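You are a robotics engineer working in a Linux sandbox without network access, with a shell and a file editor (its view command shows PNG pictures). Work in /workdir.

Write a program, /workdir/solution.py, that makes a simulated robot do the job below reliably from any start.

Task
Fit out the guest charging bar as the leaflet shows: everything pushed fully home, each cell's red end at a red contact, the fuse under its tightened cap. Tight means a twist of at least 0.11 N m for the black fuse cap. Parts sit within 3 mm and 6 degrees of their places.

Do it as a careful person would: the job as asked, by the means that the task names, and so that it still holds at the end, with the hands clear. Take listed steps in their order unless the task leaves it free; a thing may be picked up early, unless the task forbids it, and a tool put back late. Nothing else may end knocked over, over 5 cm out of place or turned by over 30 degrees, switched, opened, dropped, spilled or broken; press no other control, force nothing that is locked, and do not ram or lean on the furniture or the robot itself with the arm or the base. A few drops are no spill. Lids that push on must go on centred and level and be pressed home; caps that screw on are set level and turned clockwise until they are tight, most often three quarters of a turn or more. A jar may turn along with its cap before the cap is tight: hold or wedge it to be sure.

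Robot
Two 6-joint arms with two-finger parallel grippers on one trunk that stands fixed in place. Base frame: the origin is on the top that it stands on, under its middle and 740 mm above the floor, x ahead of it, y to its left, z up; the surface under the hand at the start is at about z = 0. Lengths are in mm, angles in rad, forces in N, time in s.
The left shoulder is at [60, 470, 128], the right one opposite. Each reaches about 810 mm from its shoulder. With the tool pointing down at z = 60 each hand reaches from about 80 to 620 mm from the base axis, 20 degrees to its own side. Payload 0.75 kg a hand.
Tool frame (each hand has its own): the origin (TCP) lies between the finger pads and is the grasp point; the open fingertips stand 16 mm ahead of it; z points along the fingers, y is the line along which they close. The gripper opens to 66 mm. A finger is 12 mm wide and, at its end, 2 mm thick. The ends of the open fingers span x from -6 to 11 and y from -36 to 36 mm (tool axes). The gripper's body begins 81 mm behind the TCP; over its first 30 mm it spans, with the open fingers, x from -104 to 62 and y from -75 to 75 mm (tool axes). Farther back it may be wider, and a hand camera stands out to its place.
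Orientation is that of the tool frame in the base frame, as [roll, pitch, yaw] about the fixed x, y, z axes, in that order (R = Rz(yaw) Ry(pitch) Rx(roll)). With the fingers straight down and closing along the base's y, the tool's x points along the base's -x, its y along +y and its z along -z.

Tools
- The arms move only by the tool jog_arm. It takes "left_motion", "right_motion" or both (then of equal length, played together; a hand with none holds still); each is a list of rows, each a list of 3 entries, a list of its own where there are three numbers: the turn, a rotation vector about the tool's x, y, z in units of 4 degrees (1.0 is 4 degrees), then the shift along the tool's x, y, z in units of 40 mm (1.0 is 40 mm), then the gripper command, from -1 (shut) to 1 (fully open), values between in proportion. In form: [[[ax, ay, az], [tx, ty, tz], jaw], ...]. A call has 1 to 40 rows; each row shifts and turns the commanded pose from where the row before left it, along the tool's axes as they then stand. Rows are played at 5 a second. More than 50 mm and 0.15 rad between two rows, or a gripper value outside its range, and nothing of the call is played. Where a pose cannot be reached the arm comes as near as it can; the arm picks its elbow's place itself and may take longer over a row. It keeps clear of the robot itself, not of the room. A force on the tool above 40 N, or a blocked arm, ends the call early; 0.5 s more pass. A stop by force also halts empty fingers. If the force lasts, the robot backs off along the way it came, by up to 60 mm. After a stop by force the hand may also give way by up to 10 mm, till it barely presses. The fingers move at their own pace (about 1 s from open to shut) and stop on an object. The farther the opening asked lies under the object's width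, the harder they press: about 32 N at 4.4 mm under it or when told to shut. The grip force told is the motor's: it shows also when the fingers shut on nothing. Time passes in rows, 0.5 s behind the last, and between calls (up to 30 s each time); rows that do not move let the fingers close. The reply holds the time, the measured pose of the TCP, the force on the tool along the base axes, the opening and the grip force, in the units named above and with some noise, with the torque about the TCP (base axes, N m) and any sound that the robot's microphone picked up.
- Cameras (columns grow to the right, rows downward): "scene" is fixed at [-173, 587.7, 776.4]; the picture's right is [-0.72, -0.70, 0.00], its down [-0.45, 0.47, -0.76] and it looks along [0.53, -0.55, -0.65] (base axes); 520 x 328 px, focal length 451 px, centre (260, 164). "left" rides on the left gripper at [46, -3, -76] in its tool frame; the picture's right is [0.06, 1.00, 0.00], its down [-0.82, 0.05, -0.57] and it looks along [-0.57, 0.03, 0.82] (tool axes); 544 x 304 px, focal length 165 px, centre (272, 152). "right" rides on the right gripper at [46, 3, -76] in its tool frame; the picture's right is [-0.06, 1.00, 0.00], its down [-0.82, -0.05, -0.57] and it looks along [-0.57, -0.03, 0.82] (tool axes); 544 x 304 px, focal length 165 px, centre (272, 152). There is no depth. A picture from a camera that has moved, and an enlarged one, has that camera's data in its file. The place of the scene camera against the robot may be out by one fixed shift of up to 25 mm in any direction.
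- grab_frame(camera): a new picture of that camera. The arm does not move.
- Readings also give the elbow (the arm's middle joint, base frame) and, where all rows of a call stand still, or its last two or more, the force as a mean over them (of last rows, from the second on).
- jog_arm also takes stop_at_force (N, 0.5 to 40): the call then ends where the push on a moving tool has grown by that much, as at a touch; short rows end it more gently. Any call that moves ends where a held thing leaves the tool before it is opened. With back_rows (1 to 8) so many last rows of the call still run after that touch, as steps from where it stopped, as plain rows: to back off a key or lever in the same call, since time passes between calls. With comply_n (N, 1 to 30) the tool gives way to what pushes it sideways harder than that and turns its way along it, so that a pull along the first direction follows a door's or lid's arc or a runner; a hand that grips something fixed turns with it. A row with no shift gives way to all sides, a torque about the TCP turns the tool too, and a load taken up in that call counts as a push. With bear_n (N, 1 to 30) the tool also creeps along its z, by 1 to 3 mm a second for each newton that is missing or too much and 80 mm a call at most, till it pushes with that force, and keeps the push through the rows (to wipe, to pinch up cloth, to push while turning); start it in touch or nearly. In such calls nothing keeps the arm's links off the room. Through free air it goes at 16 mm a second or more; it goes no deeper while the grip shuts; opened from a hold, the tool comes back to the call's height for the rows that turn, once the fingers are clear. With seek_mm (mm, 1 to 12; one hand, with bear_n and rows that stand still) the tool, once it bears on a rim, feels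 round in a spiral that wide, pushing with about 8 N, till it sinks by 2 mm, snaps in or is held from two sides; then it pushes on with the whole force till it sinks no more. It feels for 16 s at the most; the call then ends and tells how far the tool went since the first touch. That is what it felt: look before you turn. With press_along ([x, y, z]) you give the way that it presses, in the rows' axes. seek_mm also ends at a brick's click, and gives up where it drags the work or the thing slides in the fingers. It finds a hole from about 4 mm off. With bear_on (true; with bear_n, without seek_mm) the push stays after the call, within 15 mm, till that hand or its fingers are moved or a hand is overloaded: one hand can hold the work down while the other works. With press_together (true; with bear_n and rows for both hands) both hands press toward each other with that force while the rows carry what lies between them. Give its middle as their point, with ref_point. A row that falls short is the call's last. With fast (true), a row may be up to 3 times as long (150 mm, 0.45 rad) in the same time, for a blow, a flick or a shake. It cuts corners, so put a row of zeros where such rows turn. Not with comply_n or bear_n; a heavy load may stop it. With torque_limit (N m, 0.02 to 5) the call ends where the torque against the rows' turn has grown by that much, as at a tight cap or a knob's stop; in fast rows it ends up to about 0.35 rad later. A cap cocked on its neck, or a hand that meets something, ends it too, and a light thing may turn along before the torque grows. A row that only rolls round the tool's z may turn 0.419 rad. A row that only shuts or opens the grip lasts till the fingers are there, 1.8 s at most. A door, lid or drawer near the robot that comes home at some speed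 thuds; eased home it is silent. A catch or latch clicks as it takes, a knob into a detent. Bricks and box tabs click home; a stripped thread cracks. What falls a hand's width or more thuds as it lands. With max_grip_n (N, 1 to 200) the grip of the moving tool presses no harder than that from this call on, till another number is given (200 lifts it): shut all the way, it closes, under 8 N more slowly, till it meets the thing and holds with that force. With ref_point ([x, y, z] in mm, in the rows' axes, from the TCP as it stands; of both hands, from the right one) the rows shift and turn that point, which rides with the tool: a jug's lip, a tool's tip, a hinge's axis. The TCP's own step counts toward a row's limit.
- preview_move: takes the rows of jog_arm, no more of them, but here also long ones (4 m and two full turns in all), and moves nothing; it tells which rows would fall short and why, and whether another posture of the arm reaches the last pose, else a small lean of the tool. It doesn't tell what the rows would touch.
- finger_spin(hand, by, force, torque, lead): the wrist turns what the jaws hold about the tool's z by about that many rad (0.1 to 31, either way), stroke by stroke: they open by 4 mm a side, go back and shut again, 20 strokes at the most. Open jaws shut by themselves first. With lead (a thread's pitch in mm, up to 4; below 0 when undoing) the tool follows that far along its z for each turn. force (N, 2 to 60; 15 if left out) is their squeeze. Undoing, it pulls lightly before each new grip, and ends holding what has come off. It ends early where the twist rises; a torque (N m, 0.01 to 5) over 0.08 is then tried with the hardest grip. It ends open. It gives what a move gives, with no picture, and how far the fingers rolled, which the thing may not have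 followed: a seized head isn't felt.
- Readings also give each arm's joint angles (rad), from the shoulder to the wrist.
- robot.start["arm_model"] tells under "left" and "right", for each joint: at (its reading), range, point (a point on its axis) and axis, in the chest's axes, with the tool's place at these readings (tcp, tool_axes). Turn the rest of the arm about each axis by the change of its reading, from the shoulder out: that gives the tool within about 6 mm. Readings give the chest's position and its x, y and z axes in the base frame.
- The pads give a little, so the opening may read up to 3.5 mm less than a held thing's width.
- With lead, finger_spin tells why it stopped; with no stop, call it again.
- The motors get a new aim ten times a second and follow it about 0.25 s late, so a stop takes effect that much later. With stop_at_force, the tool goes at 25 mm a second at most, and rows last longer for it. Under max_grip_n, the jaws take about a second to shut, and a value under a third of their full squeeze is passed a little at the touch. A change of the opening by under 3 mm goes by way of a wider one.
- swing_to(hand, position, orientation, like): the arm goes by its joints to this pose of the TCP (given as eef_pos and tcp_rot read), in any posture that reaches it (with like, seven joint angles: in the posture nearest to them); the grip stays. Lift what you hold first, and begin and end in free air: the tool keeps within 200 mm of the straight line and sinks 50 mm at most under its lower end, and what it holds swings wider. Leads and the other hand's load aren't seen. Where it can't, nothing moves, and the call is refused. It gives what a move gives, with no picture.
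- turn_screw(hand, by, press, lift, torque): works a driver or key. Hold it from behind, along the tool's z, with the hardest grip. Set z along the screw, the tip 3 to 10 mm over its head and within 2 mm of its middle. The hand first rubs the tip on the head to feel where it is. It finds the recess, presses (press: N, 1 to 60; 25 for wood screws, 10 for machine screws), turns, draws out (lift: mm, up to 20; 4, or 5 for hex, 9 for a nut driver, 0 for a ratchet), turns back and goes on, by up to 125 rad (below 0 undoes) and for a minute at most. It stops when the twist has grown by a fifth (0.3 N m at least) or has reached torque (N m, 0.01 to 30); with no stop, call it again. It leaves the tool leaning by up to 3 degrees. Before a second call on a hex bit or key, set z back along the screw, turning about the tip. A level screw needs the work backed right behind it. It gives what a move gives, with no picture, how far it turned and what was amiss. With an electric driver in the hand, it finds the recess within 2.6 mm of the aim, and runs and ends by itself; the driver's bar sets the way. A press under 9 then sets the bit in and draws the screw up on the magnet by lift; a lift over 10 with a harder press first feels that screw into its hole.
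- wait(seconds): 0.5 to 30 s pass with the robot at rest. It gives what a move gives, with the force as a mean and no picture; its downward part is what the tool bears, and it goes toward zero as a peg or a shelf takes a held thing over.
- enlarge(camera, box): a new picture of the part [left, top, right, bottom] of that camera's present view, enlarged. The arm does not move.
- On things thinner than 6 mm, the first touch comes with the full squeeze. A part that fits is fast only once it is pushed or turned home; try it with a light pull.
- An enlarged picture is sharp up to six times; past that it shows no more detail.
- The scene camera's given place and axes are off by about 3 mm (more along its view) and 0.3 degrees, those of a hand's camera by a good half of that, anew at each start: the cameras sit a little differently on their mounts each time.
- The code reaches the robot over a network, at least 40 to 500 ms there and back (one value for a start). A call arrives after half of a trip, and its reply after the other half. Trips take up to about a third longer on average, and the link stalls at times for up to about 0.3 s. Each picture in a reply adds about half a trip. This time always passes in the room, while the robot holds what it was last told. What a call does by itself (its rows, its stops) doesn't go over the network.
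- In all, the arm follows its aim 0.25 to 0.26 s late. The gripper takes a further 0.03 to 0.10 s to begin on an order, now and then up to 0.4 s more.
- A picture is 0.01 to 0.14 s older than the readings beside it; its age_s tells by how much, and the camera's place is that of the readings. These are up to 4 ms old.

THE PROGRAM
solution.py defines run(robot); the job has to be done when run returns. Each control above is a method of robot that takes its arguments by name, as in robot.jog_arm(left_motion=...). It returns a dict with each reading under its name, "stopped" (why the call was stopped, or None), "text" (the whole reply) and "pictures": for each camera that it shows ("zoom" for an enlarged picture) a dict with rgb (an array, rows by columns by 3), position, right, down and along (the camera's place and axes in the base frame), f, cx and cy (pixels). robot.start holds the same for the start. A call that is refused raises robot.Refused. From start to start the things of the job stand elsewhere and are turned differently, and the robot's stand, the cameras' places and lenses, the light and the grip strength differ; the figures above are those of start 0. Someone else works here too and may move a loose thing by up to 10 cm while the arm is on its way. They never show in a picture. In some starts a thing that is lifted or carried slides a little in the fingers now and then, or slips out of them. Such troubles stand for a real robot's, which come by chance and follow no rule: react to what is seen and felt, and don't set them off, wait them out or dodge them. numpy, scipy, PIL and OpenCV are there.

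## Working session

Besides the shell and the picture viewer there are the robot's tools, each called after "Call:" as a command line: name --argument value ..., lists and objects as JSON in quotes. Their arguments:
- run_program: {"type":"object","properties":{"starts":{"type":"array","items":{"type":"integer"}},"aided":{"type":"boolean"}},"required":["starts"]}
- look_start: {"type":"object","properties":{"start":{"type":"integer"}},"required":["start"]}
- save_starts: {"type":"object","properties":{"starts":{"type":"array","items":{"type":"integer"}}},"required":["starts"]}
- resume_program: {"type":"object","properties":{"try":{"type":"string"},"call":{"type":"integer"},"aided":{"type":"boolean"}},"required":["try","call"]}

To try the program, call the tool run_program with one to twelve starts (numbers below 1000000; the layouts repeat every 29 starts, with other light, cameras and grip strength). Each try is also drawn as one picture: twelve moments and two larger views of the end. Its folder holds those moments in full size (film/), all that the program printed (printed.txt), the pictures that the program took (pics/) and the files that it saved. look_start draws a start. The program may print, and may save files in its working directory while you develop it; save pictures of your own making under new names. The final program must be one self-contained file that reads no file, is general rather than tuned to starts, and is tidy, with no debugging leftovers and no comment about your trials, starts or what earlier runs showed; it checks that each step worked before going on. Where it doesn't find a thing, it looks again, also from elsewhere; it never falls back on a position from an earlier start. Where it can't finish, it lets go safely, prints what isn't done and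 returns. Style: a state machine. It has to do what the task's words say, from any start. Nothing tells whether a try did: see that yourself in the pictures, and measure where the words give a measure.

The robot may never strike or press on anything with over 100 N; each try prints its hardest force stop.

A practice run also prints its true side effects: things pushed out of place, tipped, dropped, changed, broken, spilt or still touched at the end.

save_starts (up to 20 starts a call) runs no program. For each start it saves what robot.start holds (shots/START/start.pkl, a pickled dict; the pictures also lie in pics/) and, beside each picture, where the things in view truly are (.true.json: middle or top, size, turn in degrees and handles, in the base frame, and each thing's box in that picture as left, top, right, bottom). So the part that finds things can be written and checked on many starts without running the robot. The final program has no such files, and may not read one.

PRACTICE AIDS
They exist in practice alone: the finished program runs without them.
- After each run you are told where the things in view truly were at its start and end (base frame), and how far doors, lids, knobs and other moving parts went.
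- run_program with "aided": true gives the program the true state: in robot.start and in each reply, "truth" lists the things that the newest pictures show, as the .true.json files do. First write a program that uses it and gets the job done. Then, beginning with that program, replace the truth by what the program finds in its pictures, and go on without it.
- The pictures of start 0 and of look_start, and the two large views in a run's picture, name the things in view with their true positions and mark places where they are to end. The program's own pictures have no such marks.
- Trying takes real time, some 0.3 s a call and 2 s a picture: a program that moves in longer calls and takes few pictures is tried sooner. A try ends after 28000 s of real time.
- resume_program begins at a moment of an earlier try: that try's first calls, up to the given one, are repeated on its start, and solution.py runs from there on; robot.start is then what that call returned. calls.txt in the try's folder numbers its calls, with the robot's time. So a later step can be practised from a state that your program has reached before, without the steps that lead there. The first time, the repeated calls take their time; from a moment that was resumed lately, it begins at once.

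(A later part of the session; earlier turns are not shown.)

```bash
cd /workdir/dev; cat src/80_job.py
```

```text
# ---------------------------------------------------------------- the job

MOST_SETBACKS, MOST_STOPOVERS = 10, 8
TIGHT = 0.22    # N m at the wrist: the 0.11 asked for, the joint's friction, and a margin
SURVEY_SHIFTS = ((0, 0, 0), (45, 70, 0), (-45, -70, 0), (0, 100, -50), (0, -100, -50))


class State(enum.Enum):
    CALIBRATE = enum.auto()
    SURVEY = enum.auto()
    CHOOSE = enum.auto()
    LOCATE = enum.auto()
    SEARCH = enum.auto()
    PLAN = enum.auto()
    APPROACH = enum.auto()
    GRIP = enum.auto()
    CARRY = enum.auto()
    SET_DOWN = enum.auto()
    INSERT = enum.auto()
    PRESS = enum.auto()
    TIGHTEN = enum.auto()
    RELEASE = enum.auto()
    CHECK = enum.auto()
    INSPECT = enum.auto()
    RECOVER = enum.auto()
    FINISH = enum.auto()
    DONE = enum.auto()


class Job:
    """The state machine: each state is the method of its name, which returns the next state."""

    def __init__(self, robot):
        self.robot, self.scene = robot, Scene()
        self.rig = Rig(robot, self.scene)
        self.part = self.scene.parts[0]
        self.arm = self.leg = self.hold = None
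        self.base = None        # the pose of what the part goes into, as the working arm sees it
        self.views = []
        self.surveys = 0
        self.low = False        # whether the working hand is down among the things

    def run(self):
        state = State.CALIBRATE
        state = D.resume(self, state)  #D
        while state is not State.DONE:
            D.state(state)  #D
            try:
                state = getattr(self, state.name.lower())()
            except Exception as trouble:
                if not isinstance(trouble, Setback): import traceback; D.log("CRASH", traceback.format_exc())  #D
                print(f"{self.part.name}, {state.name.lower()}: {trouble}"[:110])
                D.log("SETBACK", trouble)  #D
                self.part.setbacks += 1
                state = State.DONE if state is State.FINISH or self.part.setbacks > MOST_SETBACKS + 3 else State.RECOVER
            if D.clock > 1900 or D.n > 1000: D.log("OVERTIME"); break  #D
        left = [part.name for part in self.scene.loose]
        print("Not done: " + ", ".join(left) if left else "The bar is fitted out.")

    # finding

    def calibrate(self):
        for arm in self.rig.arms:
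            self.rig.park(arm)
        for arm in self.rig.arms:
            self.rig.calibrate(arm)
        self.scene.leaflets = [self.scene.bar @ pose((330, y, 0)) for y in range(-800, 801, 400)]
        return State.SURVEY

    def survey(self):
        scene = self.scene
        views = self.rig.survey(SURVEY_SHIFTS[self.surveys % len(SURVEY_SHIFTS)])
        self.surveys += 1
        loose = sorted(scene.loose, key=plainness)
        for part in loose:
            part.frame = None
        block = find_block(views, scene)
        scene.block, scene.clutter = scene.block if block is None else block, []
        scene.leaflets = find_leaflets(views, scene) or scene.leaflets
        if scene.block is None:
            raise Setback("the block is not to be seen")
        scene.clutter = find_clutter(views, scene)
        for part in loose:
            fit = find_part(part, views, scene)
            part.frame = fit.frame if fit.support * fit.belief > (0.15 if part is self.part and self.surveys > 1 else 0.25) else None
            D.log("  found", part.name, ps(fit.frame), fit.support, fit.belief)  #D
        D.views("survey", views, *[(part, part.frame) for part in scene.parts])  #D
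        return State.CHOOSE

    def choose(self):
        if not self.scene.loose:
            return State.INSPECT
        self.part = self.scene.loose[0]
        if self.part.frame is None:
            raise Setback("it is not to be seen")
        return State.LOCATE

    def locate(self):
        part, scene = self.part, self.scene
        self.views = self.rig.look_twice(part.middle, 170, part.shape.radius + 35, apply(part.frame, 0.7 * part.shape.hull + 0.3 * part.shape.centre), part)
        fits = [fit_part(part, self.views, [part.frame], scene, 7)] if self.views else [Fit(part.frame)]
        fits += [search_near(part, view, part.middle, 14, self.views, scene) for view in self.views]
        fit = max(fits, key=lambda fit: fit.evidence)
        D.log("  located", ps(fit.frame), np.array([f.support * f.belief for f in fits]), fit.belief, "moved", dg(gap(part.nearest_alike(fit.frame, part.frame), part.frame)))  #D
        D.views("locate", self.views, (part, fit.frame))  #D
        if fit.support * fit.belief < part.least_support - 0.015 * part.setbacks:
            return State.SEARCH
        part.frame = fit.frame
        for other in scene.parts:
            if other is not part and not other.seated and other.frame is not None and norm(other.middle - part.middle) < 70:
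                fit = fit_part(other, self.views, [other.frame], scene, 6)
                other.frame = fit.frame if fit.support * fit.belief > 0.4 else other.frame
        return State.PLAN

    def search(self):
        """Look around the place where the part was believed to be."""
        part, place = self.part, self.part.middle * (1, 1, 0) + 25 * EZ
        part.rule_out()
        views = self.rig.look_twice(place, 270, 135, place + circle(70, 0, count=12), part)
        fit = find_part(part, views, self.scene)
        D.log("  searched", ps(fit.frame), fit.support, fit.belief)  #D
        D.views("search", views, (part, fit.frame))  #D
        part.frame = fit.frame if fit.support * fit.belief > 0.25 else None
        raise Setback("it was not where it had been")

    def plan(self):
        """Plan the next carry. If no grip reaches the part, a neighbour is taken aside, or the fingers may nudge things."""
        part, scene, arms = self.part, self.scene, self.rig.arms
        if part is not scene.loose[0]:
            self.leg = Planner(part, scene, arms).leg_aside() or Planner(part, scene, arms, 2.0).leg_aside()
        else:
            self.leg = Planner(part, scene, arms).first_leg()
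            others = [other for other in scene.loose[1:] if other.frame is not None and not other.setbacks and other.stopovers < 2]
            ends = np.array([part.middle, scene.seat_of(part)[:3, 3]])
            for other in sorted(others, key=lambda other: norm(ends - other.middle).min())[:3] if self.leg is None else ():
                if Planner(part, scene, arms, without=other).first_leg():
                    self.part = other
                    return State.LOCATE
            self.leg = self.leg or Planner(part, scene, arms, 2.0 + 0.5 * min(part.setbacks, 4)).first_leg()
        if self.leg is None:
            if part.setbacks % 2:
                part.rule_out()
            raise Setback("no grip reaches it")
        self.arm = self.leg.arm
        D.log("  leg", self.arm.side, "w", self.leg.grip.width, "tilt", self.leg.grip.tilt / DEG, "tool", ps(self.part.frame @ self.leg.grip.tool), "goal", ps(self.leg.goal), self.leg.seats)  #D
        return State.APPROACH

    # picking up

    def approach(self):
        """Come up to the grip in steps, and see after each that the part is still there."""
        arm, part, grip = self.arm, self.part, self.leg.grip
        others = self.scene.things(part, TRUNK)
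        part.failures.append(part.frame @ grip.tool)
        arm.set_jaw(room_cost(part.frame @ grip.tool, grip.width, others, 4.0)[1])
        self.rig.travel(arm, route_to(arm, part.frame @ grip.tool @ pose(-BACK * EZ), self.scene.things()))
        for back, spread in ((BACK, 5.0), (36.0, 2.5)):
            if back < BACK:
                self.low = True
                unless_stopped(arm.glide(part.frame @ grip.tool @ pose(-back * EZ), 12))
            self.views.append(arm.photograph(part.middle + (part.shape.radius + 10) * sphere_points(30)))
            reaches = narrowing(spread, self.views[-1:], part.frame)
            fit = fit_shape(self.views, part.shape, part.frame, reaches, (part.frame, stiffness(spread, 0.05)), others, 1.2)
            here = fit_shape(self.views[-1:], part.shape, fit.frame, reaches[-1:], (fit.frame, stiffness(0.5, 0.01)), others)
            colour = colour_share(part, fit.frame, self.views[-1], others)
            D.log("  near", dg(gap(fit.frame, part.frame)), fit.support, here.support, here.length, colour)  #D
            D.views("near", self.views[-1:], (part, fit.frame))  #D
            if here.length > 15 and (here.support < 0.2 or colour < 0.25):
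                raise Setback("it is no longer there")
            part.frame = fit.frame
        return State.GRIP

    def grip(self):
        arm, part, grip = self.arm, self.part, self.leg.grip
        goal = part.frame @ grip.tool
        for back, tolerance in ((18, 1.5), (0, 0.8)):
            arm.settle(goal @ pose(-back * EZ), apply(goal, (10 - back) * EZ), tolerance, 3)
            miss = arm.miss(goal @ pose(-back * EZ), apply(goal, 10 * EZ))
            D.log("  miss", back, miss, arm.reply[arm.side + "_force"])  #D
            if norm(miss) > 3.5:
                raise Setback("the fingers met something")
        for squeeze, margin in ((8, 6), (200, 3)):
            arm.set_jaw(0, max_grip_n=squeeze)
            D.log("  opening", arm.opening, "of", grip.width, "miss", arm.miss(goal, goal[:3, 3]), arm.reply[arm.side + "_grip_force"])  #D
            if not max(grip.width - 5, 2.0) < arm.opening < grip.width + margin:
                arm.set_jaw(max(arm.opening, grip.width) + 8, max_grip_n=200)
                raise Setback("the fingers did not close on it as planned")
        part.failures.pop()
        self.hold, self.base, arm.heard = Hold(arm, part, grip), self.scene.base_of(part)[1], ""
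        return State.PRESS if self.entered else State.CARRY

    def carry(self):
        arm, part, hold = self.arm, self.part, self.hold
        hold.check(arm.glide(shifted(arm.tool, LIFT * EZ), 7))
        if not self.leg.seats:
            return State.SET_DOWN
        self.bring(shifted(self.leg.goal, (part.entry + HOVER) * EZ))
        self.sight(4.0)
        tool = self.tool_at(0)
        room = clearance(apply(tool, np.vstack([both_fingers(FINGER_POINTS, arm.opening), BODY_POINTS])), self.scene.things(part))
        D.log("  room", room, "leeway", leeway(arm.joints_for(tool)), "support", hold.support)  #D
        if room < -1.0 or leeway(arm.joints_for(tool)) < -0.03 or hold.support < 0.15:
            raise Setback("it lies askew in the fingers")
        return State.INSERT

    def bring(self, frame):
        self.rig.travel(self.arm, route_to(self.arm, self.hold.tool_for(frame), self.scene.things(self.part), self.hold.load))
        self.hold.check()

    def set_down(self):
        arm, hold, goal = self.arm, self.hold, self.leg.goal
        self.bring(shifted(goal, LIFT * EZ))
        view = arm.photograph(apply(hold.frame, self.part.shape.hull * 1.3))
        hold.sight(view, [])
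        D.views("set", [view], (self.part, hold.frame))  #D
        for height, pace in ((8, 10), (-1, 3)):
            hold.check(arm.glide(hold.tool_for(shifted(goal, height * EZ)), pace))
        self.let_go()
        self.part.stopovers += 1
        return State.CHOOSE if self.part.setbacks < MOST_SETBACKS and self.part.stopovers < MOST_STOPOVERS else State.FINISH

    def let_go(self):
        arm, hold = self.arm, self.hold
        self.part.frame, self.hold = hold.frame, None
        arm.set_jaw(room_cost(arm.tool, max(hold.grip.width, arm.opening), self.scene.things(self.part), 4.0, 0)[1])
        self.back_off()

    def back_off(self):
        """Draw the hand back along the fingers, or upward where there is no room for that."""
        if self.low:
            arm, tool = self.arm, self.arm.tool
            behind = tool @ pose(-BACK * EZ)
            free = leeway(arm.joints_for(behind)) > -0.02 and clearance(apply(behind, BODY_POINTS), self.scene.things()) > 2
            self.low = False
            arm.glide(behind if free else shifted(tool, LIFT * EZ), 11)

    # seating

    @property
    def seat(self):
        return self.part.nearest_alike(self.base @ self.part.seat, self.hold.frame)

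    @property
    def offset(self):
        """Where the held part's leading end is against its place in the seat."""
        end = min(self.part.shape.low[2], 0) * EZ * (self.part.fitting == "plug")
        return apply(self.hold.frame, end) - apply(self.seat, end)

    @property
    def entered(self):
        depth = 2.0 if self.part.fitting == "screw" else 3.5
        return norm(self.offset[:2]) < 5 and -6 < self.offset[2] < self.part.entry - depth and angle_between(self.hold.frame, self.seat) < 0.3

    def tool_at(self, height, aside=(0, 0)):
        return self.hold.tool_for(shifted(self.seat, np.r_[aside, height]))

    def sight(self, spread):
        """See the held part and what it goes into in one picture."""
        part, hold, shape = self.part, self.hold, self.scene.base_of(self.part)[0]
        view = self.arm.photograph(np.vstack([apply(hold.frame, part.shape.hull), self.seat[:3, 3] + box(64, 64, 1)]))
        others = self.scene.things(part, part.host, BAR, TRUNK)
        hold.sight(view, others + [(shape, self.base)])
        self.base = see_base(part, view, self.base, hold.frame, self.scene, spread)
        D.log("  offset", self.offset, dg(gap(hold.frame, self.seat))[3:])  #D
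        D.views("sight", [view], (part, hold.frame), (part.host or "bar", self.base))  #D

    def insert(self):
        """Lower the part lightly on its opening, and again a little aside, till it sinks in."""
        arm, part, aim = self.arm, self.part, Aim(self.part.play, self.arm.tool[:3, 1])
        for attempt in range(14):
            if attempt % 2 == 0:
                self.hold.check(arm.glide(self.tool_at(part.entry + 7)))
                self.sight(2.0)
            aside = aim.best()
            mouth = self.seat[:3, 3] + np.r_[aside, 2.5]
            arm.settle(self.tool_at(part.entry + 2.5, aside), mouth, 0.3 + 0.35 * part.play, 3)
            before = self.offset
            for depth in (7, 10):
                self.hold.check(arm.glide(self.tool_at(part.entry - depth, aside), 3, (-2 * EZ, mouth)))
                D.log("  peck", aside, before, self.offset, "IN" if self.entered else "out", arm.reply[arm.side + "_force"])  #D
                if self.entered or self.offset[2] > part.entry - 1.5:
                    break
            if self.entered:
                self.sight(2.0)
                if self.entered:
                    return State.PRESS
            aim.missed(aside, before[:2], self.offset[:2])
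        part.failures.append(self.tool_at(0))
        raise Setback("it does not go in")

    def press(self):
        """Push the part home, harder each time, and once more after it has snapped."""
        arm, part = self.arm, self.part
        for force in {"plug": (8, 16, 24, 30, 34), "cell": (5, 10, 16)}.get(part.fitting, (4,)):
            snapped = "snap" in arm.heard
            self.hold.check()
            arm.glide(shifted(arm.tool, -0.5 * max(self.offset[2], 0) * EZ), 3, (-force * EZ, self.seat[:3, 3]), rest=2)
            D.log("  press", force, self.offset, dg(gap(self.hold.frame, self.seat))[3:], arm.reply[arm.side + "_force"])  #D
            if snapped:
                break
        for _ in range(3):
            if part.fitting == "drop" and self.offset[2] > 1.5:
                arm.glide(shifted(arm.tool, -self.offset[2] * EZ), 3, (-3 * EZ, self.seat[:3, 3]), rest=2)
                D.log("  press", self.offset, arm.reply[arm.side + "_force"])  #D
        arm.glide(arm.tool, 3, (0 * EZ, self.seat[:3, 3]))
        D.log("  eased", self.offset, arm.reply[arm.side + "_force"])  #D
        return State.TIGHTEN if part.fitting == "screw" else State.RELEASE

    def tighten(self):
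        """Run the cap down in strokes with a grip light enough to slip, and try it with a firm one where it stops."""
        arm, part, tight = self.arm, self.part, False
        part.frame, self.hold = self.seat, None
        for stroke in range(8):
            arm.set_jaw(35)
            arm.roll(-2.75 - arm.joints[5])
            over = pose(apply(part.frame, (27 - min(stroke, 3)) * EZ), axes_from(-part.frame[:3, 2], arm.tool[:3, 1]))
            arm.settle(over, over[:3, 3], 0.7, 3)
            arm.set_jaw(0, max_grip_n=12)
            arm.glide(shifted(arm.tool, -1.5 * EZ), 3, (-2 * EZ, over[:3, 3]))
            D.log("  shut", arm.miss(over, over[:3, 3]), arm.opening, arm.twist, arm.reply[arm.side + "_force"])  #D
            stopped = arm.roll(4.9, torque_limit=0.07)
            D.log("  stroke", arm.miss(over, over[:3, 3]), arm.joints[5], arm.twist, arm.opening)  #D
            tight = (stopped or stroke > 3) and self.twist_tight()
            if tight or arm.opening < 15:
                break
        arm.set_jaw(36, max_grip_n=200)
        self.back_off()
        if not tight:
            raise Setback("it does not get tight")
        return State.CHECK

    def twist_tight(self):
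        """Twist in small steps with the full grip. Returns whether the cap has borne the torque."""
        arm, twists = self.arm, []
        arm.set_jaw(0, max_grip_n=200)
        while len(twists) < 20 and arm.joints[5] < HIGHEST[5]:
            arm.roll(0.04)
            twists.append(arm.twist)
            D.log("  twist", arm.twist, arm.joints[5], arm.opening)  #D
            if sum(twists[-3:]) / 3 > TIGHT:
                return True
        return False

    def release(self):
        self.let_go()
        return State.CHECK

    def seen_home(self, part, view, tolerance):
        """Whether a view shows the part in its seat. Its pose is set to what is seen."""
        scene, (shape, known) = self.scene, self.scene.base_of(part)
        base = see_base(part, view, known, scene.seat_of(part), scene, 5.0)
        seat = part.nearest_alike(base @ part.seat, part.frame)
        others = scene.things(part, part.host, BAR, TRUNK) + [(shape, base)]
        fit = best_fit([view], part.shape, [seat, shifted(seat, 4 * EZ)], 3, (seat, stiffness((0.8, 0.8, 4), 0.06)), others)
        off = gap(part.nearest_alike(fit.frame, seat), seat)
        colour = colour_share(part, fit.frame, view, others)
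        D.log("  check", part.name, dg(off), fit.support, fit.length, colour, "of", tolerance)  #D
        D.views("check", [view], (part, fit.frame), (part.host or "bar", base))  #D
        home = fit.support > 0.2 and colour > 0.3 and norm(off[:2]) < 2.5 and off[2] < tolerance and norm(off[3:]) < 6 * DEG
        part.frame = scene.seat_of(part) if home else known @ inv(base) @ fit.frame
        return home

    def about_seat(self, part):
        seat = self.scene.seat_of(part)
        return np.vstack([apply(seat, part.shape.hull * 1.2), seat[:3, 3] + box(90, 90, 1)])

    def seen_home_from_side(self, part, tolerance):
        seat = self.scene.seat_of(part)
        hidden = self.rig.hidden(seat[:3, 3], 170, seat[:3, 3] + lathe([(10, 2), (10, 12)], count=6), part)
        view = self.rig.look_at(seat[:3, 3], 170, self.about_seat(part), 4 * hidden + 6 * VIEW_WAYS[:, 2])[1]
        return bool(view) and self.seen_home(part, view, tolerance)

    def check(self):
        """A part that has snapped need only be there; any other is measured from the side."""
        part = self.part
        part.seated = "snap" in self.arm.heard and self.seen_home(part, self.arm.photograph(self.about_seat(part)), 4.5) \
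            or self.seen_home_from_side(part, 1.2 if part.fitting in ("plug", "cell") else 2.2)
        if not part.seated:
            raise Setback("it is not home")
        return State.CHOOSE

    def inspect(self):
        """See that everything that shows is still in its seat."""
        targets = apply(self.scene.bar, [(0, y, 60) for y in (130, -40, -205)])
        for k, target in enumerate(targets):
            parts = [part for part in self.scene.parts[1:] if norm(targets - part.middle).argmin() == k]
            points = np.vstack([self.about_seat(part) for part in parts])
            view = self.rig.look_at(target, 220, points, 5 * norm(VIEW_WAYS - unit((-1, 0, 1.5))), 1.0)[1]
            for part in parts:
                if not (view and self.seen_home(part, view, 4.5) or self.seen_home_from_side(part, 3.0)):
                    self.part, part.seated = part, False
                    raise Setback("it is no longer home")
        return State.FINISH

    # when things go wrong

    def recover(self):
        arm, part, hold = self.arm, self.part, self.hold
        if hold and not hold.lost and not self.entered and part.setbacks <= MOST_SETBACKS:
            arm.glide(shifted(arm.tool, 25 * EZ))
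            for goal in itertools.islice(places_to_leave(part, self.scene, arm, hold.frame, hold.inside, hold.grip.width), 12):
                if route_to(arm, hold.tool_for(shifted(goal, LIFT * EZ)), self.scene.things(part), hold.load):
                    self.leg = Leg(arm, hold.grip, goal, False)
                    return State.SET_DOWN
        if hold:
            self.let_go()
        self.back_off()
        if part.setbacks >= MOST_SETBACKS:
            return State.FINISH
        if not self.scene.leaflets:
            return State.CALIBRATE
        return State.SURVEY if part.frame is None else State.CHOOSE

    def finish(self):
        for arm in self.rig.arms:
            self.rig.park(arm)
        return State.DONE


def run(robot):
    robot = D.begin(robot); D.job = Job(robot); D.job.run(); return  #D
    Job(robot).run()
```

```bash
cd /workdir/dev; cat src/70_plan.py src/75_rig.py
```

```text
# ---------------------------------------------------------------- planning

BACK, LIFT, HOVER = 80.0, 45.0, 30.0
VIEW_WAYS = np.array([EZ] + [turn(EZ * bearing * DEG) @ turn(EY * slant * DEG) @ EZ
                             for slant in (10, 20, 30, 42, 55) for bearing in range(0, 360, 30)])


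def route_to(arm, goal, things, load=None):
    """Joint angles that lead to a pose clear of the things, or None. The load is points in the tool's frame."""
    points = np.vstack([both_fingers(FINGER_POINTS[::2], arm.opening), BODY_POINTS] + ([] if load is None else [load]))
    stops = [arm.joints, arm.joints_for(goal)]
    ends = [arm.tool_at(joints) for joints in stops]
    rooms = [clearance(apply(tool, points), things) for tool in ends]
    for tool, joints in zip(ends, list(stops)):
        inward = unit((arm.shoulder - apply(tool, -HAND * EZ)) * (1, 1, 0))
        for height in (50, 110, 180, 250):
            trials = arm.joints_for(np.array([shifted(tool, height * EZ + inward * pull) for pull in range(0, 300, 10)]))
            stops.append(np.clip(trials[np.argmax(trials[:, 2] > min(joints[2], 0.6) - 0.01)], LOWEST, HIGHEST))
        stops.append(np.r_[arm.joints_for(pose((270, arm.sign * max(arm.sign * tool[1, 3], 60), 260), DOWN))[:5], joints[5]])

    def span(first, second):
        return np.abs(stops[second] - stops[first]) @ (500, 400, 250, 150, 150, 80)

    def clear(first, second):
        for joints in np.linspace(stops[first], stops[second], int(span(first, second) / 25) + 2)[1:]:
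            tool = arm.tool_at(joints)
            needed = min([20.0] + [room - 2 + 0.1 * norm((tool - end)[:3, 3]) for room, end in zip(rooms, ends)])
            if clearance(apply(tool, points), things) < needed:
                return False
        return True

    queue, reached = [(0.0, [0])], set()
    while queue:
        length, path = heapq.heappop(queue)
        last = path[-1]
        if last not in reached and (last == 0 or clear(*path[-2:])):
            if last == 1:
                return [stops[k] for k in path[1:]]
            reached.add(last)
            for k in set(range(len(stops))) - reached:
                heapq.heappush(queue, (length + span(last, k) + span(k, 1) - span(last, 1) + 30, path + [k]))
    return None


def viewpoints(arm, target, distance):
    """Poses of the tool, by way and roll, from which its camera sees a point clear of the fingers."""
    eyes = np.array([pose(target + distance * way, axes_from(-way, EY)) for way in VIEW_WAYS])
    rolls = np.array([spin(roll * DEG) for roll in range(0, 360, 30)])
    sight = pose(arm.mount[:3, 3], turn(EY * -9 * DEG))
    return eyes[:, None] @ rolls @ inv(sight)


def reach_cost(arm, tools, lift=LIFT, back=BACK):
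    """How awkward it is for an arm to be at these poses, over them and behind them; infinite out of reach."""
    raised = tools.copy()
    raised[..., 2, 3] += lift
    least = np.min([leeway(arm.joints_for(poses)) for poses in (tools, raised, tools @ pose(-back * EZ))], axis=0)
    return np.where(least > 0.04, 1.5 * ramp(least, 0.3, 0.04) ** 2, np.inf)


def room_cost(tool, width, things, give=0.0, back=BACK):
    """How cramped the hand is as it comes to a grip or leaves it, and how wide it should open for that.

    The fingers may nudge things by as much as is given."""
    body = clearance(apply(tool, np.vstack([BODY_POINTS, BODY_POINTS[::3] - back * EZ])), things)
    best = (np.inf, min(width + 6, OPEN))
    if body < 5 - give:
        return best
    for opening in sorted({min(width + extra, OPEN) for extra in (16, 10, 6)}, reverse=True):
        points = both_fingers(FINGER_POINTS, opening)
        path = np.vstack([points, both_fingers(FINGER_TIP, width + 2), both_fingers(FINGER_TIP, (width + opening) / 2)]
                         + [both_fingers(FINGER_TIP, opening) - step * EZ for step in (8, 16, 26, 38)])
        room = clearance(apply(tool, path), things, 5)
        if room > -0.5 - give:
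            best = min(best, (3 * (max(4.5 - room, 0) / 5) ** 2 + 0.8 * ramp(opening - width, 16, 6) ** 2, opening))
        if room > 4.5 or room < -8 - give:
            break
    return best[0] + 1.5 * ramp(body, 20, 5) ** 2, best[1]


def seating_cost(part, grip, tool):
    """How poorly a grip, with the tool so posed at the seat, serves to seat the part."""
    slant = np.arccos(np.clip(-tool[2, 2], -1, 1))
    if not grip.seats or slant > {"screw": 1, "cell": 31}.get(part.fitting, 81) * DEG:
        return np.inf
    if part.fitting == "cell":
        return (slant / (30 * DEG)) ** 2 + 20 * abs(tool[2, 1])
    return ((grip.tilt - part.best_tilt) / (45 * DEG)) ** 2


def resting_places(part, scene, ups):
    """Poses with one of these ways up, with their cost, in which a part can be set on the free table."""
    things, places = scene.things(part, BAR, TRUNK), []
    for y in (-250, -170, -80, 80, 170, 250):
        spot = np.array([scene.bar[0, 3] - 112, y, 0])
        if clearance(spot + lathe([(20, 13), (50, 13)], count=12), things) > 12:
            for up, yaw in itertools.product(ups, range(0, 360, 30)):
                frame = spin(yaw * DEG) @ pose(axes=turn_between(up, EZ)) @ pose(-part.shape.centre)
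                frame = shifted(frame, spot - apply(frame, part.shape.points)[:, 2].min() * EZ)
                places.append((frame, 4.0 if up[2] > 0.9 and part.fitting != "screw" else 2.5))
    return places


def places_to_leave(part, scene, arm, frame, inside, width):
    """Poses on the table, the best first, for a part at this pose that lies so in an arm's hand."""
    places = resting_places(part, scene, part.rests + [frame[2, :3], -inside[2, :3]])
    if places:
        frames = np.array([part.nearest_alike(place, pose(axes=DOWN) @ inside) if not part.folds and abs(place[2, 2]) < 0.5 else place
                           for place, _ in places])
        tools, things = frames @ inv(inside), scene.things(part)
        steady = np.array([max(abs(place[2, :3] @ up) for up in part.rests) > 0.98 for place in frames])
        costs = reach_cost(arm, tools) + [toll for _, toll in places] + 2.0 * ~steady + norm((frames - frame)[:, :3, 3]) / 300
        yield from (frames[k] for k in np.argsort(costs) if costs[k] < np.inf and room_cost(tools[k], width, things)[0] < np.inf)


@dataclass
class Leg:
    """One carry: by which arm and grip, and to which pose of the part."""
    arm: Arm
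    grip: Grip
    goal: np.ndarray
    seats: bool


class Planner:
    """Finds the cheapest way to a part's seat, if need be with the part set down and gripped anew on the way."""

    def __init__(self, part, scene, arms, give=0.0, without=None):
        self.part, self.scene, self.arms, self.give, self.things = part, scene, arms, give, scene.things(part, without)
        self.tools = np.array([grip.tool for grip in part.grips])
        self.alike = np.unique([self.kind_of(grip) for grip in part.grips], axis=0, return_inverse=True)[1].ravel()
        self.frames, self.tolls, self.backs, self.costs, self.checked = [], [], [], [], set()

    def kind_of(self, grip):
        """What is the same for grips that the part's symmetry turns into each other."""
        level = grip.tool[:, 1 if abs(grip.tool[2, 1]) < 0.5 else 2]
        bearing = complex(*level[:2]) ** self.part.folds
        return np.round(np.r_[grip.tool[2], grip.width, bearing.real, bearing.imag] + 1e-4, 2) + 0.0

    def awkwardness(self, tools, height, lift=LIFT, back=BACK):
        """For each arm the cost of these poses of the tool, at which the hand must keep a height over the table."""
        slant = np.arccos(np.clip(-tools[:, 2, 2], -1, 1))
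        usable = ((tools[:, 2, :3] @ BODY_POINTS.T).min(1) + tools[:, 2, 3] > height) & (slant < 85 * DEG)
        costs = np.full((len(self.arms), len(tools)), np.inf)
        if usable.any():
            costs[:, usable] = [reach_cost(arm, tools[usable], lift, back) for arm in self.arms]
        for failed in self.part.failures:
            costs += 1.5 * ramp(angle_between(tools, failed), 50 * DEG, 0) * (norm(tools[:, :3, 3] - failed[:3, 3]) < 30)
        return costs + 0.4 * (slant / (45 * DEG)) ** 2

    def add_place(self, frame, toll, height, lift=LIFT, back=BACK):
        self.frames.append(frame)
        self.tolls.append(toll)
        self.backs.append(back)
        self.costs.append(self.awkwardness(frame @ self.tools, height, lift, back) + [grip.cost / 2 for grip in self.part.grips])

    def check(self, place, k):
        """Add the cost of the room that a grip has at a place. Returns whether that was known already."""
        if (place, k) in self.checked:
            return True
        self.checked.add((place, k))
        give = self.give if place < 2 else 0.0
        self.costs[place][:, k] += room_cost(self.frames[place] @ self.tools[k], self.part.grips[k].width, self.things, give, self.backs[place])[0]
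        return False

    def cheapest(self):
        """The cost and the carries, as (arm, place, grip, place, grip), of the way from place 0 to place 1."""
        order = np.argsort(self.alike, kind="stable")
        firsts = np.searchsorted(self.alike[order], np.arange(self.alike.max() + 1))
        kinds = np.minimum.reduceat(np.array(self.costs)[..., order], firsts, axis=2).reshape(len(self.frames), -1)
        onward, stops = [kinds[1]], []
        for _ in range(2):
            stops.append(kinds + ((kinds + onward[-1]).min(1) + self.tolls)[:, None])
            onward.append(np.minimum(kinds[1], stops[-1].min(0)))
        place, carries = 0, []
        total = (kinds[0] + onward[-1]).min()
        while place != 1 and total < np.inf:
            rest = onward.pop()
            choice = (kinds[place] + rest).argmin()
            goal = 1 if rest[choice] == kinds[1, choice] else stops[len(onward) - 1][:, choice].argmin()
            side, kind = divmod(choice, len(firsts))
            taken, left = (np.where(self.alike == kind, self.costs[end][side], np.inf).argmin() for end in (place, goal))
            carries.append((side, place, taken, goal, left))
            place = goal
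        return total, carries

    def solve(self):
        while True:
            total, carries = self.cheapest()
            if all([self.check(*end) for carry in carries for end in (carry[1:3], carry[3:5])]):
                return total, carries

    def first_leg(self):
        part, seat = self.part, self.scene.seat_of(self.part)
        self.add_place(part.frame, np.inf, 5)
        self.add_place(seat, np.inf, 5, part.entry + HOVER, 0)
        self.costs[1] += [seating_cost(part, grip, seat @ grip.tool) for grip in part.grips]
        total, carries = self.solve()
        if total > 4:
            for place in (0, 1):
                for k in np.flatnonzero(self.costs[place].min(0) < np.inf):
                    self.check(place, k)
            for frame, toll in resting_places(part, self.scene, part.rests):
                if norm(gap(part.nearest_alike(frame, part.frame), part.frame) * np.repeat([1, 100], 3)) > 30:
                    self.add_place(frame, toll, 9)
            total, carries = self.solve()
        if not carries:
            return self.leg_aside() if self.costs[0].min() > 2.5 or not part.stopovers else None
        side, _, taken, goal, left = carries[0]
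        return Leg(self.arms[side], part.grips[taken], self.frames[goal] @ self.tools[left] @ inv(self.tools[taken]), goal == 1)

    def leg_aside(self):
        """A carry to the free table, for which the grip may be askew."""
        part = self.part
        grips = [variant for grip in part.grips if (part.frame @ grip.tool)[2, 2] < -0.45 for variant in grip.variants()]
        tools = part.frame @ np.array([grip.tool for grip in grips]).reshape(-1, 4, 4)
        costs = self.awkwardness(tools, 5) + [grip.cost / 2 for grip in grips]
        queue = [(costs[side, k], False, side, k) for side, k in np.argwhere(costs < np.inf)]
        heapq.heapify(queue)
        while queue:
            cost, checked, side, k = heapq.heappop(queue)
            if checked:
                for goal in places_to_leave(part, self.scene, self.arms[side], part.frame, inv(grips[k].tool), grips[k].width):
                    return Leg(self.arms[side], grips[k], goal, False)
            elif (room := room_cost(tools[k], grips[k].width, self.things, self.give)[0]) < np.inf:
                heapq.heappush(queue, (cost + room, True, side, k))
        return None

# ---------------------------------------------------------------- moving and looking

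class Setback(Exception):
    """A step did not work."""


def unless_stopped(stopped):
    if stopped:
        raise Setback(str(stopped))


class Rig:
    """The two arms in the scene; one works while the other is parked."""

    def __init__(self, robot, scene):
        self.arms = [Arm(robot, "left"), Arm(robot, "right")]
        self.scene, self.sightings = scene, []

    def other(self, arm):
        return self.arms[arm is self.arms[0]]

    def home(self, arm):
        return pose((230, arm.sign * 480, 260), DOWN)

    def parked(self, arm):
        return norm(arm.tool[:3, 3] - self.home(arm)[:3, 3]) < 60

    def park(self, arm):
        if not self.parked(arm):
            arm.swing(route_to(arm, self.home(arm), self.scene.things()) or [arm.joints_for(self.home(arm))])

    def travel(self, arm, route):
        if route is None:
            raise Setback("there is no clear way")
        self.park(self.other(arm))
        unless_stopped(arm.swing(route))

    def look_at(self, target, distance, points, dislike, upright=0.0):
        """Photograph the points along the least disliked of the VIEW_WAYS to the target that a camera can take."""
        things, options = self.scene.things(), []
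        for arm in self.arms:
            tools = viewpoints(arm, target, distance)
            costs = (dislike[:, None] + upright * (1 - (tools @ arm.mount)[..., 1, 0])).ravel()
            tools = tools.reshape(-1, 4, 4)
            joints = arm.joints_for(tools)
            costs += 0.15 * np.abs(joints - arm.joints).sum(1) + 0.3 * self.parked(arm)
            options += [(costs[k], arm, tools[k]) for k in np.flatnonzero(leeway(joints) > 0.08)]
        for _, arm, tool in sorted(options, key=lambda option: option[0]):
            if clearance(apply(tool, np.vstack([both_fingers(FINGER_POINTS, OPEN), BODY_POINTS])), things) > 22:
                route = route_to(arm, tool, things)
                if route:
                    arm.jaw = 1.0
                    self.travel(arm, route)
                    return arm, arm.photograph(points)
        return None, None

    def hidden(self, target, distance, points, without):
        """For each of the VIEW_WAYS to a target, the share of the points that other things hide."""
        things = self.scene.things(without)
        return np.array([1 - in_sight(target + distance * way, points, things).mean() for way in VIEW_WAYS])

    def look_twice(self, target, distance, radius, points, without):
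        """Views of a place from two sides, from which as few of the points as possible are hidden."""
        hidden, views = self.hidden(target, distance, points, without), []
        for apart, strictness in ((15 * DEG, 1.5), (45 * DEG, 6)):
            angles = np.arccos(np.clip(VIEW_WAYS @ (unit(views[0].camera[:3, 3] - target) if views else EZ), -1, 1))
            view = self.look_at(target, distance, target + radius * sphere_points(30), 4 * hidden + strictness * (angles - apart) ** 2)[1]
            views += [view] if view else []
        return views

    def sight_bar(self, arm, view, reaches):
        """Add what a view shows of the bar to the calibration."""
        bar = self.scene.bar
        fit = None if bar is None else fit_shape([view], BAR, bar, reaches, None, self.scene.things(BAR, TRUNK, LEAFLET))
        if reaches[0] > 10 and (fit is None or fit.support < 0.62):
            found = find_bar(view)
            fit = found if found and (fit is None or found.frame[:3, 1] @ bar[:3, 1] > 0 and found.support > fit.support) else fit
        if fit is None or fit.support < 0.5 or fit.length < 600:
            return None
        self.sightings.append(Sighting.of(arm, view, fit))
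        bar = pose(fit.frame[:3, 3] * (1, 1, 0), axes_from(EZ, fit.frame[:3, 1])) if bar is None else bar
        self.scene.bar = calibrate(self.arms, self.sightings, bar, 100.0)
        return fit

    def calibrate(self, arm):
        """Find the arm's fingertips in its camera, and its joints' offsets and the colour white on the bar."""
        good = 0
        for x, y, z, yaw in ((240, 130, 270, 0), (300, 190, 230, -75), (330, 100, 200, 50),
                             (260, 20, 250, 0), (200, 60, 280, -20), (340, 260, 260, -30)):
            self.travel(arm, [arm.joints_for(pose((x, arm.sign * y, z), turn(EZ * arm.sign * yaw * DEG) @ DOWN))])
            if arm.mount is arm.told_mount:
                tips = fit_fingertips(arm, [arm.photograph(apply(arm.tool, box(20, 84, (-8, 20)))).picture])
                arm.mount = inv(tips.frame) @ arm.told_mount if tips.support > 0.4 else arm.mount
                D.log("tips", ps(tips.frame), tips.support)  #D
            bar = self.scene.bar
            view = arm.photograph(box((150, 380), (-380, 380), 80) if bar is None else apply(bar, box(160, (-290, 260), (30, 40))))
            fit = self.sight_bar(arm, view, (25, 16, 12, 9, 6, 4, 2.5, 1.5))
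            D.log("bar", fit and fit.support, ps(self.scene.bar), arm.offsets / DEG)  #D
            if fit:
                plates = apply(fit.frame, np.vstack([rectangle(64, 64, PLATE_TOP, y=k * PITCH) for k in range(-2, 3)]))
                pixels = view.project(plates[view.shows(plates)])[0]
                arm.white = np.percentile(view.sample(pixels[None])[0] * view.white, 75, axis=0)
                good += 1
            if good == 3:
                return
        if good < 2:
            raise Setback("the bar is not to be seen")

    def survey(self, shift):
        """Views of the whole work place from above, from stations shifted by so much."""
        shots = []
        for side, (x, y) in itertools.product((-1, 1), ((-60, 100), (-60, 300), (95, 300), (95, 100), (250, 100), (250, 300))):
            target = apply(self.scene.bar, (x, side * y - 10, 20)) + shift
            arm, view = self.look_at(target, 310, target + box(200, 420, 0), 6 * norm(VIEW_WAYS[:, :2]), 3.0)
            if view:
                shots.append((arm, arm.joints, view))
                self.sight_bar(arm, view, (6, 4, 2.5, 1.5))
        for arm, joints, view in shots:
            view.camera = arm.tool_at(joints) @ arm.mount
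        return [view for _, _, view in shots]


class Hold:
    """A part in a hand."""

    def __init__(self, arm, part, grip):
        self.arm, self.part, self.grip = arm, part, grip
        self.pads = np.array([PAD_X, 0, 11])
        off = gap(inv(arm.tool) @ part.frame @ grip.tool @ pose(self.pads), pose(self.pads))
        self.inside = nudged(pose(self.pads), off * (1, 0, 1, 0, 1, 0)) @ pose(-self.pads) @ inv(grip.tool)
        self.support = 0.0

    @property
    def frame(self):
        return self.arm.tool @ self.inside

    @property
    def lost(self):
        return self.arm.opening < 2.0

    @property
    def load(self):
        return apply(self.inside, self.part.shape.hull)

    def tool_for(self, frame):
        return frame @ inv(self.inside)

    def check(self, stopped=None):
        if self.lost:
            raise Setback("it slipped out of the fingers")
        unless_stopped(stopped)

    def sight(self, view, others):
        """See anew how the part lies between the pads; search widely unless it is just as it was."""
        tool, shape = self.arm.tool, self.part.shape

        def fitted(guesses, slide, swing, tries):
            doubt = stiffness((slide, 0.5, slide), (0.02, swing, 0.02), tool[:3, :3], apply(tool, self.pads) - self.frame[:3, 3])
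            return best_fit([view], shape, guesses, min(slide * 1.5, 4), (self.frame, doubt), others, tries=tries)

        fit = fitted([self.frame], 1.5, 0.004, 0 if self.support else 3)
        if fit.support < 0.8 * self.support or not self.support:
            slides = [np.r_[down * -tool[2, :3] * (1, 0, 1), 0, swing * DEG, 0]
                      for down, swing in itertools.product((0, 5, -5), (0, 10, -10, 22, -22))]
            slid = fitted([tool @ nudged(pose(self.pads), slide) @ pose(-self.pads) @ self.inside for slide in slides], 4.0, 0.2, 6)
            D.log("  slid", dg(gap(inv(tool) @ slid.frame, self.inside)), slid.evidence / fit.evidence)  #D
            fit = slid if slid.evidence > 1.2 * max(fit.evidence, 0) else fit
        D.log("  in hand", dg(gap(inv(tool) @ fit.frame, self.inside)), fit.support, fit.length)  #D
        self.inside, self.support = inv(tool) @ fit.frame, fit.support


class Aim:
    """Where a seat's opening may be, sideways from where it is seen, given the places at which it was not.

    A part lies less surely along the pads than across them."""

    def __init__(self, play, closing):
        self.play = play
        steps = np.linspace(-1, 1, 41) * (2 + 3 * play)
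        self.places = np.array(list(itertools.product(steps, repeat=2)))
        across = self.places @ unit(closing[:2])
        along = (norm(self.places) ** 2 - across ** 2) / (1 + 0.5 * play) ** 2
        self.odds = (1 + (across ** 2 + along) / (0.6 + 0.4 * play) ** 2) ** -2

    def catch(self, offsets):
        return ramp(norm(self.places - offsets[..., None, :]), self.play + 0.4, self.play - 0.3)

    def missed(self, *offsets):
        self.odds *= (1 - 0.5 * self.catch(np.array(offsets))).prod(0)

    def best(self):
        return self.places[(self.catch(self.places) @ self.odds).argmax()]
```

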